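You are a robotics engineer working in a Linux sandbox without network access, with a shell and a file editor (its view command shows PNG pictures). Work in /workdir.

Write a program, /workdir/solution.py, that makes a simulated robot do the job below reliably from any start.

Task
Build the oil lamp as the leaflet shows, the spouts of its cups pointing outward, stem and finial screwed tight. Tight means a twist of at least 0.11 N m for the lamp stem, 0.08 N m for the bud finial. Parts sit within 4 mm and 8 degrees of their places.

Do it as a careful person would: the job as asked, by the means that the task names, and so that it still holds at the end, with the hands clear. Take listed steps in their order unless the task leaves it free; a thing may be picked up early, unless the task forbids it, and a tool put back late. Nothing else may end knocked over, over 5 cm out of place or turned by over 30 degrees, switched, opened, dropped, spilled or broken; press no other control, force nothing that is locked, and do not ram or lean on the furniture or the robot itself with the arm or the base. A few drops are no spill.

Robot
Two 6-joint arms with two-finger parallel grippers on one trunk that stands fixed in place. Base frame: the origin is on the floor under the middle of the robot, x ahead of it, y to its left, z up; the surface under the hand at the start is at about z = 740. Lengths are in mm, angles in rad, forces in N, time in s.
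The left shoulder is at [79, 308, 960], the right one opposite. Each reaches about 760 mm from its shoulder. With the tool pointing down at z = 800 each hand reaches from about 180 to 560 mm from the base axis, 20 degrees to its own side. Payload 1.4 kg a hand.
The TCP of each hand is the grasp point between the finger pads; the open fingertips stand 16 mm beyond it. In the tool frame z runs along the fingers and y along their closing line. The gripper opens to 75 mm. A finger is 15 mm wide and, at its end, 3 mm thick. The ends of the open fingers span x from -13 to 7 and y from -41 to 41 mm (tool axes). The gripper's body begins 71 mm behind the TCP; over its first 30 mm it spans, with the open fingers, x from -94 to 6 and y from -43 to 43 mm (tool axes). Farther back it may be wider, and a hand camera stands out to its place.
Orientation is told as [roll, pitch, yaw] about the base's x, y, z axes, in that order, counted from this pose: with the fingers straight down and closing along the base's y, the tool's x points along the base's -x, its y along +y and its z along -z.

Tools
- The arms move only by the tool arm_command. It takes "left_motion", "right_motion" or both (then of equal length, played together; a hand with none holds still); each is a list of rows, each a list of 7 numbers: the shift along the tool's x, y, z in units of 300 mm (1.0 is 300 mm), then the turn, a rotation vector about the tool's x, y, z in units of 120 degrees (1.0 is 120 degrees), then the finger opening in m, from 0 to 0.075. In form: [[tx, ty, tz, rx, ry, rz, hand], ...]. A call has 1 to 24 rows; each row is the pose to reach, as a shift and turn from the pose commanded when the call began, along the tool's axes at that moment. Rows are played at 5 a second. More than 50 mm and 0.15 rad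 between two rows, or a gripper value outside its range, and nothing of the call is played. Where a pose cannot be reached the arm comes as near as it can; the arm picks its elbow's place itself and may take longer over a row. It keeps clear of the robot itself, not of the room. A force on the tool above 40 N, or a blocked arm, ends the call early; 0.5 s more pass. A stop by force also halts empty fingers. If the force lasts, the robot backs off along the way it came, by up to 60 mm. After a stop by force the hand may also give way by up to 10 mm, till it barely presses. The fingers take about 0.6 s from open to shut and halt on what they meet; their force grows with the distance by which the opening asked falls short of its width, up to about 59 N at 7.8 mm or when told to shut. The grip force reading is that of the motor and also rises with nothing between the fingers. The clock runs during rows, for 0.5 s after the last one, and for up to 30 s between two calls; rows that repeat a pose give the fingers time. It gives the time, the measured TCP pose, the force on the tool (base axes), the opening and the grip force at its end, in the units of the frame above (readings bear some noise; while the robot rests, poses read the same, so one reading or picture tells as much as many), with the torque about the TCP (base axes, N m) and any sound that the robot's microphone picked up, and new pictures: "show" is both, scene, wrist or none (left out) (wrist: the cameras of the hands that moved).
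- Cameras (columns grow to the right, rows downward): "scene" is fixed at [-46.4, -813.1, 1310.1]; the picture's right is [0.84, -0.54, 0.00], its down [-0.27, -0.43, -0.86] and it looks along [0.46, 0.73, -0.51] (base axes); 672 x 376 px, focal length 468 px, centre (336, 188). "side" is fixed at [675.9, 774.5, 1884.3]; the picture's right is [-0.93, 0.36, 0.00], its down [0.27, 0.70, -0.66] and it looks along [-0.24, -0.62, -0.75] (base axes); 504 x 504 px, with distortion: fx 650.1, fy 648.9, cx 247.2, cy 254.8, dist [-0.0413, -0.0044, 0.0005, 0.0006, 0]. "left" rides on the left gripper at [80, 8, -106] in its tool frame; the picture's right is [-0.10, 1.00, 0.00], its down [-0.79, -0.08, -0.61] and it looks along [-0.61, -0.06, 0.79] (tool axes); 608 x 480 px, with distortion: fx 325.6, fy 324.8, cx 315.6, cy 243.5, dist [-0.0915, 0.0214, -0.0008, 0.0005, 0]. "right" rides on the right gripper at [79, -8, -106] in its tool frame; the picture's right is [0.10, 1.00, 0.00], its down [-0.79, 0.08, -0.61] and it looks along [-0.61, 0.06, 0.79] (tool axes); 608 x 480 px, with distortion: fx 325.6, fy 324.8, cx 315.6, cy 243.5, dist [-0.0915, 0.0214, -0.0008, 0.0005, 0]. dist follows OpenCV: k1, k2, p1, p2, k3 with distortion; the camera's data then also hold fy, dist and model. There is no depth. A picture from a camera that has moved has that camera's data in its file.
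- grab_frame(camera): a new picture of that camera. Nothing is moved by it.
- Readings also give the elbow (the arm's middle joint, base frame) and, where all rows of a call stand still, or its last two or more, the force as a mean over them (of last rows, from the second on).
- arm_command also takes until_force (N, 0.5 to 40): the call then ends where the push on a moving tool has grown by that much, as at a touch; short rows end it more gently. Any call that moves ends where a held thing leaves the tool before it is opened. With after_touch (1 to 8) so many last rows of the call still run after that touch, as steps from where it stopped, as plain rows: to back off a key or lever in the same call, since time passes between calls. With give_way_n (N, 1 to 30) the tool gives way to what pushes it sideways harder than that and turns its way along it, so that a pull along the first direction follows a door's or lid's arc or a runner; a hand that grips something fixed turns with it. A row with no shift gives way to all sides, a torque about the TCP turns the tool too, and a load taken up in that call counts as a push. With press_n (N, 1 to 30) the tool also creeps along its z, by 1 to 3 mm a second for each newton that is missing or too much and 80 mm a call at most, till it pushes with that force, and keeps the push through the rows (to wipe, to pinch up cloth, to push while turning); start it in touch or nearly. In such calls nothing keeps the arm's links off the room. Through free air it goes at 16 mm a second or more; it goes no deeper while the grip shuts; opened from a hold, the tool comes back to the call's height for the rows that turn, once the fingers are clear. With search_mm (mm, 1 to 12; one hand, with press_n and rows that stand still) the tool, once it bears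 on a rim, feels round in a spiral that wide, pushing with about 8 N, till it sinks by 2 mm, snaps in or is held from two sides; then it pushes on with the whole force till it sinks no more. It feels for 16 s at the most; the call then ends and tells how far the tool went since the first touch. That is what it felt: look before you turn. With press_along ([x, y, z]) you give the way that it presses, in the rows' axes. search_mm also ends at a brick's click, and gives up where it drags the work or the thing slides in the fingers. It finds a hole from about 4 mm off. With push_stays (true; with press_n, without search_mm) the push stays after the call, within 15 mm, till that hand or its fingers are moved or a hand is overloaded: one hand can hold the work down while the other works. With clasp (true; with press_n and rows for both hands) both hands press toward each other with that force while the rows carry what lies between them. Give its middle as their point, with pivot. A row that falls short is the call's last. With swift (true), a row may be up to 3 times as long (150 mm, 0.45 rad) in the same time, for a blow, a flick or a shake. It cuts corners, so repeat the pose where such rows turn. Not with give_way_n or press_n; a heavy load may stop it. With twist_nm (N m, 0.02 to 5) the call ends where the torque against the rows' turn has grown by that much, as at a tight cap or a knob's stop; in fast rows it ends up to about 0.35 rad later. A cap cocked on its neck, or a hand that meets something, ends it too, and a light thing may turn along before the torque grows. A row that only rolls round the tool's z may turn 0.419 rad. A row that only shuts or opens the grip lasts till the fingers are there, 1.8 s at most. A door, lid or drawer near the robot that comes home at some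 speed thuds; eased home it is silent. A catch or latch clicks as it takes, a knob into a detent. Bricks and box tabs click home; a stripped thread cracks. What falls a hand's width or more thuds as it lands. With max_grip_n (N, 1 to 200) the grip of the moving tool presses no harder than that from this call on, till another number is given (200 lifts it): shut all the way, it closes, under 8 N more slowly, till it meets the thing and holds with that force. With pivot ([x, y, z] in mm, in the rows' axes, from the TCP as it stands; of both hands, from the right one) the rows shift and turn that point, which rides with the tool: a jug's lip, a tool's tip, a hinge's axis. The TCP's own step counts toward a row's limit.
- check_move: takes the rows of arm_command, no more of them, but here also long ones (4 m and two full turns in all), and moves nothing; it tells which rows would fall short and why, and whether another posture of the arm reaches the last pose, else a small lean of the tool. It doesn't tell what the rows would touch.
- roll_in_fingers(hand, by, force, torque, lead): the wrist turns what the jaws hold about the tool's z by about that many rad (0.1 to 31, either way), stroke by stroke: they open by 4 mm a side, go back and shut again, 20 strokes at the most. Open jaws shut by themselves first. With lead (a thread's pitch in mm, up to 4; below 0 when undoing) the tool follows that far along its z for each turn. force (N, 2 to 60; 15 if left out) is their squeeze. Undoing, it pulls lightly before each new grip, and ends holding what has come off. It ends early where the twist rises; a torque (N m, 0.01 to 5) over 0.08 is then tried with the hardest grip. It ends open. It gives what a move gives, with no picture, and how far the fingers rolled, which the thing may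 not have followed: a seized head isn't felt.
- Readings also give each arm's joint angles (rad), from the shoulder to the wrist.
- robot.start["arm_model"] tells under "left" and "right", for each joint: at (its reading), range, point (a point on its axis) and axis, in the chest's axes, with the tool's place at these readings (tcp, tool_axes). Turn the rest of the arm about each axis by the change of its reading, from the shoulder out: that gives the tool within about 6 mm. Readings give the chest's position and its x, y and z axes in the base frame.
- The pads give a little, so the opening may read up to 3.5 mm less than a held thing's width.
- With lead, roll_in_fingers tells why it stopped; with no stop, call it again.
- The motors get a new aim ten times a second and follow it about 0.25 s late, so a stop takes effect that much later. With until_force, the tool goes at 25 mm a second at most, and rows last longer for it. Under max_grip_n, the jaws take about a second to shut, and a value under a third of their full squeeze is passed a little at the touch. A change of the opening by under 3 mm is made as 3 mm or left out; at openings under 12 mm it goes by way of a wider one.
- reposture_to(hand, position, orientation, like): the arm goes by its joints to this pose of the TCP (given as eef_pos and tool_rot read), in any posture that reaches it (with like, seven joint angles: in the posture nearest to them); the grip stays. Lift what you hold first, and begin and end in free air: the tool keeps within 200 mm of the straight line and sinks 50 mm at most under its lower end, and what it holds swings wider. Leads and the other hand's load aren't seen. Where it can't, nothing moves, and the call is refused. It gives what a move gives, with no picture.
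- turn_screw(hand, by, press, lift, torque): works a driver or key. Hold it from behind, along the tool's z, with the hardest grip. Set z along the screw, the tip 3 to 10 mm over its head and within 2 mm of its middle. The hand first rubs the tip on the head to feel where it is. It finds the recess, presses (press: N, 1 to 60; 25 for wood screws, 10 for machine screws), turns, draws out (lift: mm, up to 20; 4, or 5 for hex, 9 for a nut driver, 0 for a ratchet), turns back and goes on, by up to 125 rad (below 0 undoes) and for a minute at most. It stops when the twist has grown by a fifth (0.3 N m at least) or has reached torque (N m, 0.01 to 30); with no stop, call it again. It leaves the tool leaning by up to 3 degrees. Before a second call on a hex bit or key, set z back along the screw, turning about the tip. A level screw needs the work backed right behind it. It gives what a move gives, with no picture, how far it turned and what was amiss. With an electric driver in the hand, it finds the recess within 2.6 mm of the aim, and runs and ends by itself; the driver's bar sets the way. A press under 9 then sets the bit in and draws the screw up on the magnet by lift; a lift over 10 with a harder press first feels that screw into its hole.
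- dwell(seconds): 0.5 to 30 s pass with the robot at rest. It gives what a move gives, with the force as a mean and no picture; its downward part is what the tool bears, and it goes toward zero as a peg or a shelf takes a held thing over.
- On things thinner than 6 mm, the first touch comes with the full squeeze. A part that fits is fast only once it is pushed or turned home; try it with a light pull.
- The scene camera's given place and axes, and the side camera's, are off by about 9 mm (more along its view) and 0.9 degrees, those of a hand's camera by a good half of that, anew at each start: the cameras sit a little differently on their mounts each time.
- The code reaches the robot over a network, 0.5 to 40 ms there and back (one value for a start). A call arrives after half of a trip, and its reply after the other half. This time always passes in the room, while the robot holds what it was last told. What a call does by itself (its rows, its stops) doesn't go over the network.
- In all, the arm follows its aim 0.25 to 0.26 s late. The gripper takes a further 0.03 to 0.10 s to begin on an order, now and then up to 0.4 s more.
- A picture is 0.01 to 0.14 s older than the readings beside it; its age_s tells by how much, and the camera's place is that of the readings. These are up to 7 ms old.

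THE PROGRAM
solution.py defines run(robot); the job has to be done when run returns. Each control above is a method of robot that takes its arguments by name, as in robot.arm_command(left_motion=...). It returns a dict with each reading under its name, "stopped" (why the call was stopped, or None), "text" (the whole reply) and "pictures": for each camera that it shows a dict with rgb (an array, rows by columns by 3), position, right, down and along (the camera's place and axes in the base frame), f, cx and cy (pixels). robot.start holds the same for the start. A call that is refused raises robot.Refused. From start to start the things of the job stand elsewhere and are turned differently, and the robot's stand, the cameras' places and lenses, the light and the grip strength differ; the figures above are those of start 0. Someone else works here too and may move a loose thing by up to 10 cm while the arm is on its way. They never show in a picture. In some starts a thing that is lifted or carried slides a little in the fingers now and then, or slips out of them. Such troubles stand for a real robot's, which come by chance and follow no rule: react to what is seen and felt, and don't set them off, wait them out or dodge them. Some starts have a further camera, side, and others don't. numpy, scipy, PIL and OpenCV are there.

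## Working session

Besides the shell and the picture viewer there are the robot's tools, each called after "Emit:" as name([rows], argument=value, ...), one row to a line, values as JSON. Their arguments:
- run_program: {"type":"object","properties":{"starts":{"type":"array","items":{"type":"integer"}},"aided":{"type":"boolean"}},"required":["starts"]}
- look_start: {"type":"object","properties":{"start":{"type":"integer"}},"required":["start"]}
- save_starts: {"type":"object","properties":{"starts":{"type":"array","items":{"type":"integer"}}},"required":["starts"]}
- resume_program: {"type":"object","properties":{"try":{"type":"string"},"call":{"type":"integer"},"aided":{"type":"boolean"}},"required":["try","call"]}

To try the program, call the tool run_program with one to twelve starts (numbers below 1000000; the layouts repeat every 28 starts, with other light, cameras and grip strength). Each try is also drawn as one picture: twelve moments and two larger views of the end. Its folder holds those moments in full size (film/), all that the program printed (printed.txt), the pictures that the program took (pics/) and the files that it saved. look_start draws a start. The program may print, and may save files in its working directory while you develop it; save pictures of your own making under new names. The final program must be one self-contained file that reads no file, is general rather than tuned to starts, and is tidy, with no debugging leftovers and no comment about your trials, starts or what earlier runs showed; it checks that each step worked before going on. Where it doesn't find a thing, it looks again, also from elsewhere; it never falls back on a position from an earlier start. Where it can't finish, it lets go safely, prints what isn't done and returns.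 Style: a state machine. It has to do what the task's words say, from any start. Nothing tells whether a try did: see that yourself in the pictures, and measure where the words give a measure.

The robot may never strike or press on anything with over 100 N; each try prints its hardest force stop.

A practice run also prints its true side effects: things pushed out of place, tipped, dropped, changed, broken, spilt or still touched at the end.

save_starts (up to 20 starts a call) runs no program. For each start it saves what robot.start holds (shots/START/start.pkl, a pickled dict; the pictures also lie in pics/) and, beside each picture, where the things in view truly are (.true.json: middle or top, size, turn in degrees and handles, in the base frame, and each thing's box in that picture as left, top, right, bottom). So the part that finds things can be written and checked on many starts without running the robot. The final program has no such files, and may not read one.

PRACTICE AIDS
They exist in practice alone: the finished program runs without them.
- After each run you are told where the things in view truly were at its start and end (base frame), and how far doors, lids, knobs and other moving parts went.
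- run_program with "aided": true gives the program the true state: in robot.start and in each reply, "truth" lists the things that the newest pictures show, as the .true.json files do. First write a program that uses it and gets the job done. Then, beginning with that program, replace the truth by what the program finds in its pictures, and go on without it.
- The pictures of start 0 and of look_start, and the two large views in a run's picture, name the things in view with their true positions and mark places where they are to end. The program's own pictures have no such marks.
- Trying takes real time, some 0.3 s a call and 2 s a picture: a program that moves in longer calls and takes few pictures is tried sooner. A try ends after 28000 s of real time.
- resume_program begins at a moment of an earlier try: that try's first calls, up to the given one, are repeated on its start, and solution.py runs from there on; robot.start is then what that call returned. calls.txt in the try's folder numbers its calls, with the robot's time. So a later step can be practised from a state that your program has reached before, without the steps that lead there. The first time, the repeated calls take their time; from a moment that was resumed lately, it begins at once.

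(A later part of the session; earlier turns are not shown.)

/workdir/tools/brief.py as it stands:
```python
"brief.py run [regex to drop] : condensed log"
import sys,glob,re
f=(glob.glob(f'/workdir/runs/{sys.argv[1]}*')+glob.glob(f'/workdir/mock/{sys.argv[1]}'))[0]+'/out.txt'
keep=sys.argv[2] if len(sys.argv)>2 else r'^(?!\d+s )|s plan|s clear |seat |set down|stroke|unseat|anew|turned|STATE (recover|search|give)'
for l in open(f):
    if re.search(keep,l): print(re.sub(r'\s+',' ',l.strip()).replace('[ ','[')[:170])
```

Emit:
run_program(starts=[170,171,186,191,175,168,183,187])

```text
start 170: the program ran to its end; ended at 1204 s after 780 calls; force stops 0; side effects: none; picture: runs/048_start170/film.png
truly, at the start (base frame, mm): lamp arm middle [454.0, 334.0, 780.0], turned 0.0 degrees; oil cup middle [270.0, -129.0, 762.0], turned 12.0 degrees; lamp arm middle [454.0, 292.0, 780.0], turned 0.0 degrees; oil cup middle [283.0, -387.0, 753.0], turned -146.0 degrees; lamp arm middle [454.0, 250.0, 780.0], turned 0.0 degrees; oil cup middle [502.0, -252.0, 762.0], turned 6.0 degrees; lamp arm middle [454.0, 208.0, 780.0], turned 0.0 degrees; oil cup middle [280.0, 55.0, 762.0], turned 37.0 degrees; lamp arm middle [454.0, 166.0, 780.0], turned 0.0 degrees; oil cup middle [499.0, -154.0, 762.0], turned -102.0 degrees; locking collar middle [580.0, 107.0, 756.0], turned -139.0 degrees; top dish middle [537.0, -363.0, 761.0], turned 11.0 degrees; lamp stem middle [544.0, 204.0, 761.0], turned 82.0 degrees; bud finial middle [406.0, -159.0, 760.0], turned 78.0 degrees; red pill case middle [330.0, 625.0, 749.0], turned 90.0 degrees; oil lamp base middle [425.0, 0.0, 805.0], turned -90.0 degrees
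truly, at the end (base frame, mm): lamp arm middle [473.0, 27.0, 821.0], turned 16.0 degrees; oil cup middle [470.0, -69.0, 844.0], turned -56.0 degrees; lamp arm middle [360.0, 31.0, 821.0], turned 160.0 degrees; oil cup middle [325.0, 44.0, 844.0], turned 161.0 degrees; lamp arm middle [449.0, -38.0, 821.0], turned -56.0 degrees; oil cup middle [356.0, -65.0, 844.0], turned -129.0 degrees; lamp arm middle [418.0, 70.0, 821.0], turned 88.0 degrees; oil cup middle [509.0, 38.0, 844.0], turned 16.0 degrees; lamp arm middle [380.0, -35.0, 821.0], turned -128.0 degrees; oil cup middle [419.0, 108.0, 844.0], turned 88.0 degrees; locking collar middle [416.0, 11.0, 844.0], turned 134.0 degrees; top dish middle [415.0, 11.0, 920.0], turned 0.0 degrees; lamp stem middle [416.0, 11.0, 897.0], turned -117.0 degrees; bud finial middle [416.0, 11.0, 954.0], turned 78.0 degrees; red pill case middle [330.0, 625.0, 749.0], turned 90.0 degrees; brass paperweight middle [420.0, 625.0, 748.0], turned 100.0 degrees
truly, parts that move: brown mailer right inner wall turns from 90 (shut) to 0 (open) degrees: 0 at the start, 0 to 0 on the way, 0 at the end

start 171: the program ran to its end; ended at 1389 s after 848 calls; force stops 0; side effects: none; picture: runs/048_start171/film.png
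truly, at the start (base frame, mm): lamp arm middle [504.0, 384.0, 780.0], turned 0.0 degrees; oil cup middle [395.0, 185.0, 762.0], turned 12.0 degrees; lamp arm middle [504.0, 342.0, 780.0], turned 0.0 degrees; oil cup middle [375.0, -347.0, 753.0], turned -82.0 degrees; lamp arm middle [504.0, 300.0, 780.0], turned 0.0 degrees; oil cup middle [655.0, -85.0, 757.0], turned -94.0 degrees; lamp arm middle [504.0, 258.0, 780.0], turned 0.0 degrees; oil cup middle [602.0, 47.0, 762.0], turned -31.0 degrees; lamp arm middle [504.0, 216.0, 780.0], turned 0.0 degrees; oil cup middle [436.0, -147.0, 762.0], turned 164.0 degrees; locking collar middle [650.0, 152.0, 753.0], turned -104.0 degrees; top dish middle [484.0, -344.0, 755.0], turned -65.0 degrees; lamp stem middle [319.0, 27.0, 760.0], turned -14.0 degrees; bud finial middle [500.0, -166.0, 760.0], turned -139.0 degrees; oil lamp base middle [475.0, 50.0, 805.0], turned -90.0 degrees; red felt board middle [465.0, 50.0, 762.0], turned -90.0 degrees
truly, at the end (base frame, mm): lamp arm middle [390.0, -1.0, 821.0], turned -79.0 degrees; oil cup middle [294.0, 10.0, 844.0], turned -152.0 degrees; lamp arm middle [335.0, 97.0, 821.0], turned 137.0 degrees; oil cup middle [307.0, 123.0, 844.0], turned 137.0 degrees; lamp arm middle [404.0, 111.0, 821.0], turned 65.0 degrees; oil cup middle [419.0, 145.0, 844.0], turned 65.0 degrees; lamp arm middle [437.0, 50.0, 821.0], turned -7.0 degrees; oil cup middle [475.0, 46.0, 844.0], turned -8.0 degrees; lamp arm middle [327.0, 29.0, 821.0], turned -151.0 degrees; oil cup middle [397.0, -38.0, 844.0], turned -79.0 degrees; locking collar middle [378.0, 58.0, 844.0], turned -132.0 degrees; top dish middle [378.0, 58.0, 920.0], turned 56.0 degrees; lamp stem middle [379.0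, 57.0, 897.0], turned -106.0 degrees; bud finial middle [379.0, 57.0, 954.0], turned 132.0 degrees; red pill case middle [380.0, 675.0, 749.0], turned 90.0 degrees; brass paperweight middle [470.0, 675.0, 748.0], turned 100.0 degrees

start 186: the program ran to its end; ended at 1307 s after 845 calls; force stops 0; side effects: none; picture: runs/048_start186/film.png
truly, at the start (base frame, mm): lamp arm middle [454.0, 334.0, 780.0], turned 0.0 degrees; oil cup middle [454.0, -392.0, 753.0], turned 97.0 degrees; lamp arm middle [454.0, 292.0, 780.0], turned 0.0 degrees; oil cup middle [508.0, -244.0, 762.0], turned 46.0 degrees; lamp arm middle [454.0, 250.0, 780.0], turned 0.0 degrees; oil cup middle [377.0, -289.0, 762.0], turned -23.0 degrees; lamp arm middle [454.0, 208.0, 780.0], turned 0.0 degrees; oil cup middle [597.0, -18.0, 753.0], turned -161.0 degrees; lamp arm middle [454.0, 166.0, 780.0], turned 0.0 degrees; oil cup middle [591.0, -299.0, 753.0], turned 167.0 degrees; locking collar middle [305.0, 163.0, 757.0], turned -127.0 degrees; top dish middle [381.0, -134.0, 761.0], turned -85.0 degrees; lamp stem middle [652.0, 243.0, 752.0], turned 26.0 degrees; bud finial middle [560.0, -188.0, 760.0], turned -51.0 degrees; oil lamp base middle [425.0, 0.0, 805.0], turned -90.0 degrees; red felt board middle [415.0, 0.0, 762.0], turned -90.0 degrees
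truly, at the end (base frame, mm): lamp arm middle [301.0, 54.0, 821.0], turned 158.0 degrees; oil cup middle [266.0, 67.0, 844.0], turned 158.0 degrees; lamp arm middle [318.0, -14.0, 821.0], turned -130.0 degrees; oil cup middle [362.0, 129.0, 844.0], turned 86.0 degrees; lamp arm middle [387.0, -18.0, 821.0], turned -58.0 degrees; oil cup middle [294.0, -43.0, 844.0], turned -130.0 degrees; lamp arm middle [413.0, 46.0, 821.0], turned 14.0 degrees; oil cup middle [450.0, 55.0, 844.0], turned 14.0 degrees; lamp arm middle [360.0, 91.0, 821.0], turned 86.0 degrees; oil cup middle [407.0, -50.0, 844.0], turned -58.0 degrees; locking collar middle [355.0, 32.0, 844.0], turned 101.0 degrees; top dish middle [356.0, 31.0, 920.0], turned -22.0 degrees; lamp stem middle [356.0, 32.0, 897.0], turned -95.0 degrees; bud finial middle [356.0, 32.0, 954.0], turned -73.0 degrees

start 191: the program ran to its end; ended at 1451 s after 860 calls; force stops 0; side effects: none; picture: runs/048_start191/film.png
truly, at the start (base frame, mm): lamp arm middle [504.0, 384.0, 780.0], turned 0.0 degrees; oil cup middle [645.0, -210.0, 753.0], turned -152.0 degrees; lamp arm middle [504.0, 342.0, 780.0], turned 0.0 degrees; oil cup middle [340.0, -97.0, 762.0], turned 58.0 degrees; lamp arm middle [504.0, 300.0, 780.0], turned 0.0 degrees; oil cup middle [326.0, -348.0, 753.0], turned -145.0 degrees; lamp arm middle [504.0, 258.0, 780.0], turned 0.0 degrees; oil cup middle [339.0, 3.0, 762.0], turned 104.0 degrees; lamp arm middle [504.0, 216.0, 780.0], turned 0.0 degrees; oil cup middle [458.0, -258.0, 762.0], turned -82.0 degrees; locking collar middle [392.0, 270.0, 757.0], turned 92.0 degrees; top dish middle [465.0, -86.0, 761.0], turned -113.0 degrees; lamp stem middle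 [420.0, 200.0, 761.0], turned -116.0 degrees; bud finial middle [375.0, 78.0, 760.0], turned 103.0 degrees; oil lamp base middle [475.0, 50.0, 805.0], turned -90.0 degrees; red felt board middle [465.0, 50.0, 762.0], turned -90.0 degrees
truly, at the end (base frame, mm): lamp arm middle [375.0, -7.0, 821.0], turned -80.0 degrees; oil cup middle [461.0, 37.0, 844.0], turned -8.0 degrees; lamp arm middle [424.0, 42.0, 821.0], turned -8.0 degrees; oil cup middle [280.0, 6.0, 844.0], turned -152.0 degrees; lamp arm middle [313.0, 24.0, 821.0], turned -152.0 degrees; oil cup middle [409.0, 138.0, 844.0], turned 64.0 degrees; lamp arm middle [323.0, 92.0, 821.0], turned 136.0 degrees; oil cup middle [296.0, 119.0, 844.0], turned 136.0 degrees; lamp arm middle [392.0, 104.0, 821.0], turned 64.0 degrees; oil cup middle [382.0, -45.0, 844.0], turned -81.0 degrees; locking collar middle [365.0, 51.0, 844.0], turned 40.0 degrees; top dish middle [366.0, 51.0, 920.0], turned -109.0 degrees; lamp stem middle [365.0, 51.0, 897.0], turned 61.0 degrees; bud finial middle [365.0, 51.0, 954.0], turned 38.0 degrees; red pill case middle [380.0, 675.0, 749.0], turned 90.0 degrees; brass paperweight middle [470.0, 675.0, 748.0], turned 100.0 degrees

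start 175: the program ran to its end; ended at 1495 s after 943 calls; force stops 0; side effects: none; picture: runs/048_start175/film.png
truly, at the start (base frame, mm): lamp arm middle [454.0, 334.0, 780.0], turned 0.0 degrees; oil cup middle [424.0, -111.0, 762.0], turned -179.0 degrees; lamp arm middle [454.0, 292.0, 780.0], turned 0.0 degrees; oil cup middle [306.0, 4.0, 762.0], turned 115.0 degrees; lamp arm middle [454.0, 250.0, 780.0], turned 0.0 degrees; oil cup middle [320.0, -194.0, 762.0], turned 16.0 degrees; lamp arm middle [454.0, 208.0, 780.0], turned 0.0 degrees; oil cup middle [595.0, -175.0, 757.0], turned -98.0 degrees; lamp arm middle [454.0, 166.0, 780.0], turned 0.0 degrees; oil cup middle [384.0, -314.0, 762.0], turned -172.0 degrees; locking collar middle [593.0, 129.0, 753.0], turned -69.0 degrees; top dish middle [552.0, -333.0, 761.0], turned 17.0 degrees; lamp stem middle [303.0, 243.0, 760.0], turned 103.0 degrees; bud finial middle [522.0, 116.0, 760.0], turned -98.0 degrees; oil lamp base middle [425.0, 0.0, 805.0], turned -90.0 degrees; red felt board middle [415.0, 0.0, 762.0], turned -90.0 degrees
truly, at the end (base frame, mm): lamp arm middle [393.0, -6.0, 821.0], turned -40.0 degrees; oil cup middle [312.0, -57.0, 844.0], turned -113.0 degrees; lamp arm middle [326.0, -22.0, 821.0], turned -112.0 degrees; oil cup middle [432.0, 83.0, 844.0], turned 31.0 degrees; lamp arm middle [290.0, 37.0, 821.0], turned 176.0 degrees; oil cup middle [252.0, 40.0, 844.0], turned 175.0 degrees; lamp arm middle [399.0, 63.0, 821.0], turned 32.0 degrees; oil cup middle [422.0, -31.0, 844.0], turned -41.0 degrees; lamp arm middle [335.0, 90.0, 821.0], turned 104.0 degrees; oil cup middle [326.0, 126.0, 844.0], turned 104.0 degrees; locking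 collar middle [349.0, 32.0, 844.0], turned 147.0 degrees; top dish middle [349.0, 32.0, 920.0], turned 158.0 degrees; lamp stem middle [349.0, 32.0, 897.0], turned 175.0 degrees; bud finial middle [349.0, 32.0, 954.0], turned 24.0 degrees; red pill case middle [330.0, 625.0, 749.0], turned 90.0 degrees; brass paperweight middle [420.0, 625.0, 748.0], turned 100.0 degrees

start 168: the program ran to its end; ended at 1872 s after 1807 calls; force stops 0; side effects: none; picture: runs/048_start168/film.png
truly, at the start (base frame, mm): lamp arm middle [404.0, 234.0, 780.0], turned 0.0 degrees; oil cup middle [233.0, -79.0, 762.0], turned -35.0 degrees; lamp arm middle [404.0, 192.0, 780.0], turned 0.0 degrees; oil cup middle [538.0, -293.0, 754.0], turned 128.0 degrees; lamp arm middle [404.0, 150.0, 780.0], turned 0.0 degrees; oil cup middle [286.0, -332.0, 762.0], turned -45.0 degrees; lamp arm middle [404.0, 108.0, 780.0], turned 0.0 degrees; oil cup middle [263.0, -208.0, 762.0], turned 173.0 degrees; lamp arm middle [404.0, 66.0, 780.0], turned 0.0 degrees; oil cup middle [391.0, -331.0, 762.0], turned 112.0 degrees; locking collar middle [301.0, 123.0, 757.0], turned 175.0 degrees; top dish middle [453.0, -438.0, 761.0], turned -117.0 degrees; lamp stem middle [521.0, -118.0, 758.0], turned -89.0 degrees; bud finial middle [349.0, -474.0, 758.0], turned -115.0 degrees; oil lamp base middle [375.0, -100.0, 805.0], turned -90.0 degrees; red felt board middle [365.0, -100.0, 762.0], turned -90.0 degrees
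truly, at the end (base frame, mm): lamp arm middle [426.0, 182.0, 757.0], turned 9.0 degrees; oil cup middle [279.0, 212.0, 762.0], turned -74.0 degrees; lamp arm middle [402.0, -159.0, 821.0], turned -74.0 degrees; oil cup middle [541.0, -293.0, 753.0], turned 132.0 degrees; lamp arm middle [474.0, 52.0, 757.0], turned -82.0 degrees; oil cup middle [346.0, -326.0, 762.0], turned -44.0 degrees; lamp arm middle [445.0, -105.0, 821.0], turned -2.0 degrees; oil cup middle [257.0, -390.0, 762.0], turned 121.0 degrees; lamp arm middle [287.0, -263.0, 757.0], turned 46.0 degrees; oil cup middle [393.0, -331.0, 762.0], turned 112.0 degrees; locking collar middle [304.0, 122.0, 757.0], turned 175.0 degrees; top dish middle [456.0, -439.0, 761.0], turned -117.0 degrees; lamp stem middle [318.0, -414.0, 761.0], turned -61.0 degrees; bud finial middle [477.0, -332.0, 770.0], turned 143.0 degrees; red pill case middle [280.0, 525.0, 749.0], turned 90.0 degrees; brown mailer right inner wall middle [330.0, 603.0, 741.0], turned to 0.0 degrees (shut 90.0, open 0.0)
truly, parts that move: brown mailer right inner wall turns from 90 (shut) to 0 (open) degrees: 0 at the start, 0 to 0 on the way, 0 at the end

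start 183: the program ran to its end; ended at 1360 s after 938 calls; force stops 0; side effects: none; picture: runs/048_start183/film.png
truly, at the start (base frame, mm): lamp arm middle [504.0, 384.0, 780.0], turned 0.0 degrees; oil cup middle [305.0, -346.0, 753.0], turned -146.0 degrees; lamp arm middle [504.0, 342.0, 780.0], turned 0.0 degrees; oil cup middle [434.0, -322.0, 762.0], turned -81.0 degrees; lamp arm middle [504.0, 300.0, 780.0], turned 0.0 degrees; oil cup middle [469.0, -188.0, 762.0], turned 127.0 degrees; lamp arm middle [504.0, 258.0, 780.0], turned 0.0 degrees; oil cup middle [601.0, -155.0, 762.0], turned 170.0 degrees; lamp arm middle [504.0, 216.0, 780.0], turned 0.0 degrees; oil cup middle [340.0, -24.0, 762.0], turned 92.0 degrees; locking collar middle [599.0, 38.0, 757.0], turned 73.0 degrees; top dish middle [636.0, -272.0, 758.0], turned -120.0 degrees; lamp stem middle [392.0, 248.0, 760.0], turned 73.0 degrees; bud finial middle [479.0, -101.0, 760.0], turned -37.0 degrees; oil lamp base middle [475.0, 50.0, 805.0], turned -90.0 degrees; red felt board middle [465.0, 50.0, 762.0], turned -90.0 degrees
truly, at the end (base frame, mm): lamp arm middle [392.0, 110.0, 821.0], turned 71.0 degrees; oil cup middle [470.0, 52.0, 844.0], turned -1.0 degrees; lamp arm middle [325.0, 19.0, 821.0], turned -145.0 degrees; oil cup middle [402.0, -39.0, 844.0], turned -73.0 degrees; lamp arm middle [390.0, -3.0, 821.0], turned -73.0 degrees; oil cup middle [294.0, -3.0, 844.0], turned -145.0 degrees; lamp arm middle [432.0, 53.0, 821.0], turned -1.0 degrees; oil cup middle [295.0, 111.0, 844.0], turned 143.0 degrees; lamp arm middle [325.0, 89.0, 821.0], turned 143.0 degrees; oil cup middle [404.0, 145.0, 844.0], turned 71.0 degrees; locking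 collar middle [372.0, 54.0, 844.0], turned 59.0 degrees; top dish middle [373.0, 53.0, 920.0], turned -23.0 degrees; lamp stem middle [373.0, 54.0, 897.0], turned -55.0 degrees; bud finial middle [373.0, 54.0, 954.0], turned 138.0 degrees
truly, parts that move: brown mailer right front ear turns from 90 (shut) to 0 (open) degrees: -0 at the start, -0 to -0 on the way, -0 at the end

start 187: the program ran to its end; ended at 717 s after 482 calls; force stops 0; side effects: none; picture: runs/048_start187/film.png
truly, at the start (base frame, mm): lamp arm middle [699.0, -156.0, 780.0], turned -45.0 degrees; oil cup middle [171.0, -662.0, 754.0], turned -59.0 degrees; lamp arm middle [669.0, -185.0, 780.0], turned -45.0 degrees; oil cup middle [487.0, -475.0, 762.0], turned -136.0 degrees; lamp arm middle [639.0, -215.0, 780.0], turned -45.0 degrees; oil cup middle [94.0, -529.0, 762.0], turned -154.0 degrees; lamp arm middle [610.0, -245.0, 780.0], turned -45.0 degrees; oil cup middle [223.0, -408.0, 762.0], turned -139.0 degrees; lamp arm middle [580.0, -274.0, 780.0], turned -45.0 degrees; oil cup middle [277.0, -309.0, 762.0], turned -53.0 degrees; locking collar middle [571.0, -65.0, 757.0], turned 12.0 degrees; top dish middle [287.0, -618.0, 761.0], turned -145.0 degrees; lamp stem middle [555.0, -499.0, 754.0], turned -15.0 degrees; bud finial middle [232.0, -692.0, 758.0], turned -121.0 degrees; oil lamp base middle [442.0, -371.0, 805.0], turned -135.0 degrees; red felt board middle [435.0, -364.0, 762.0], turned -135.0 degrees
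truly, at the end (base frame, mm): lamp arm middle [419.0, -313.0, 821.0], turned 104.0 degrees; oil cup middle [171.0, -662.0, 754.0], turned -59.0 degrees; lamp arm middle [483.0, -338.0, 821.0], turned 32.0 degrees; oil cup middle [512.0, -166.0, 762.0], turned -135.0 degrees; lamp arm middle [375.0, -366.0, 821.0], turned 176.0 degrees; oil cup middle [94.0, -529.0, 762.0], turned -154.0 degrees; lamp arm middle [479.0, -407.0, 821.0], turned -40.0 degrees; oil cup middle [223.0, -408.0, 762.0], turned -139.0 degrees; lamp arm middle [412.0, -425.0, 821.0], turned -112.0 degrees; oil cup middle [277.0, -309.0, 762.0], turned -53.0 degrees; locking collar middle [433.0, -370.0, 844.0], turned -30.0 degrees; top dish middle [287.0, -618.0, 761.0], turned -145.0 degrees; lamp stem middle [555.0, -501.0, 754.0], turned -53.0 degrees; bud finial middle [236.0, -695.0, 758.0], turned -80.0 degrees; oil lamp base middle [434.0, -370.0, 805.0], turned 158.0 degrees; red felt board middle [435.0, -364.0, 762.0], turned -135.0 degrees
```

```bash
cd /workdir && ls runs | tail -12 && python tools/brief.py 048_start168 '^(?!\d+s )' | head -120
```

```text
047_start158
047_start162
047_start163
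047_start164
048_start168
048_start170
048_start171
048_start175
048_start183
048_start186
048_start187
048_start191
mount: the arm does not go into its seat
mount: the arm has slipped out of the fingers
the arm has fallen
mount: the arm does not go into its seat
mount: the arm does not go into its seat
pick: something keeps the fingers from the arm
mount: stopped in row 7 (left hand): the held thing left the tool; the commanded pose is now the measured one
the arm has fallen
mount: the arm does not go into its seat
mount: the arm does not go into its seat
mount: the arm does not go into its seat
mount: the arm does not go into its seat
pick: the arm is not where it was
pick: the arm is not where it was
pick: the fingers missed the arm
Not done: 4 x arm not fitted; 1 x collar not fitted; 1 x stem not fitted; 5 x cup not fitted; 1 x dish not fitted; 1 x finial not fitted
REAL 1497.242558479309 RSS 322
```

```bash
cd /workdir && python tools/brief.py 048_start187 '^(?!\d+s )' | head -60; wc -l src/*
```

```text
pick: the fingers missed the arm
plan: no hand can take the stem as it lies
plan: no hand can take the stem as it lies
plan: no hand can take the stem as it lies
plan: no hand can take the stem as it lies
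plan: no hand can take the stem as it lies
plan: no hand can take the stem as it lies
plan: no hand can take the stem as it lies
Not done: 1 x stem not fitted; 5 x cup not fitted; 1 x dish not fitted; 1 x finial not fitted
REAL 552.1190009117126 RSS 280
   103 src/10_geometry.py
    14 src/15_dev.py
   113 src/20_mesh.py
    61 src/25_parts.py
   121 src/27_kinds.py
   239 src/30_vision.py
   315 src/40_hand.py
   190 src/50_bench.py
   403 src/55_looking.py
   241 src/60_handling.py
   274 src/70_fitting.py
   300 src/80_states.py
  2374 total
```

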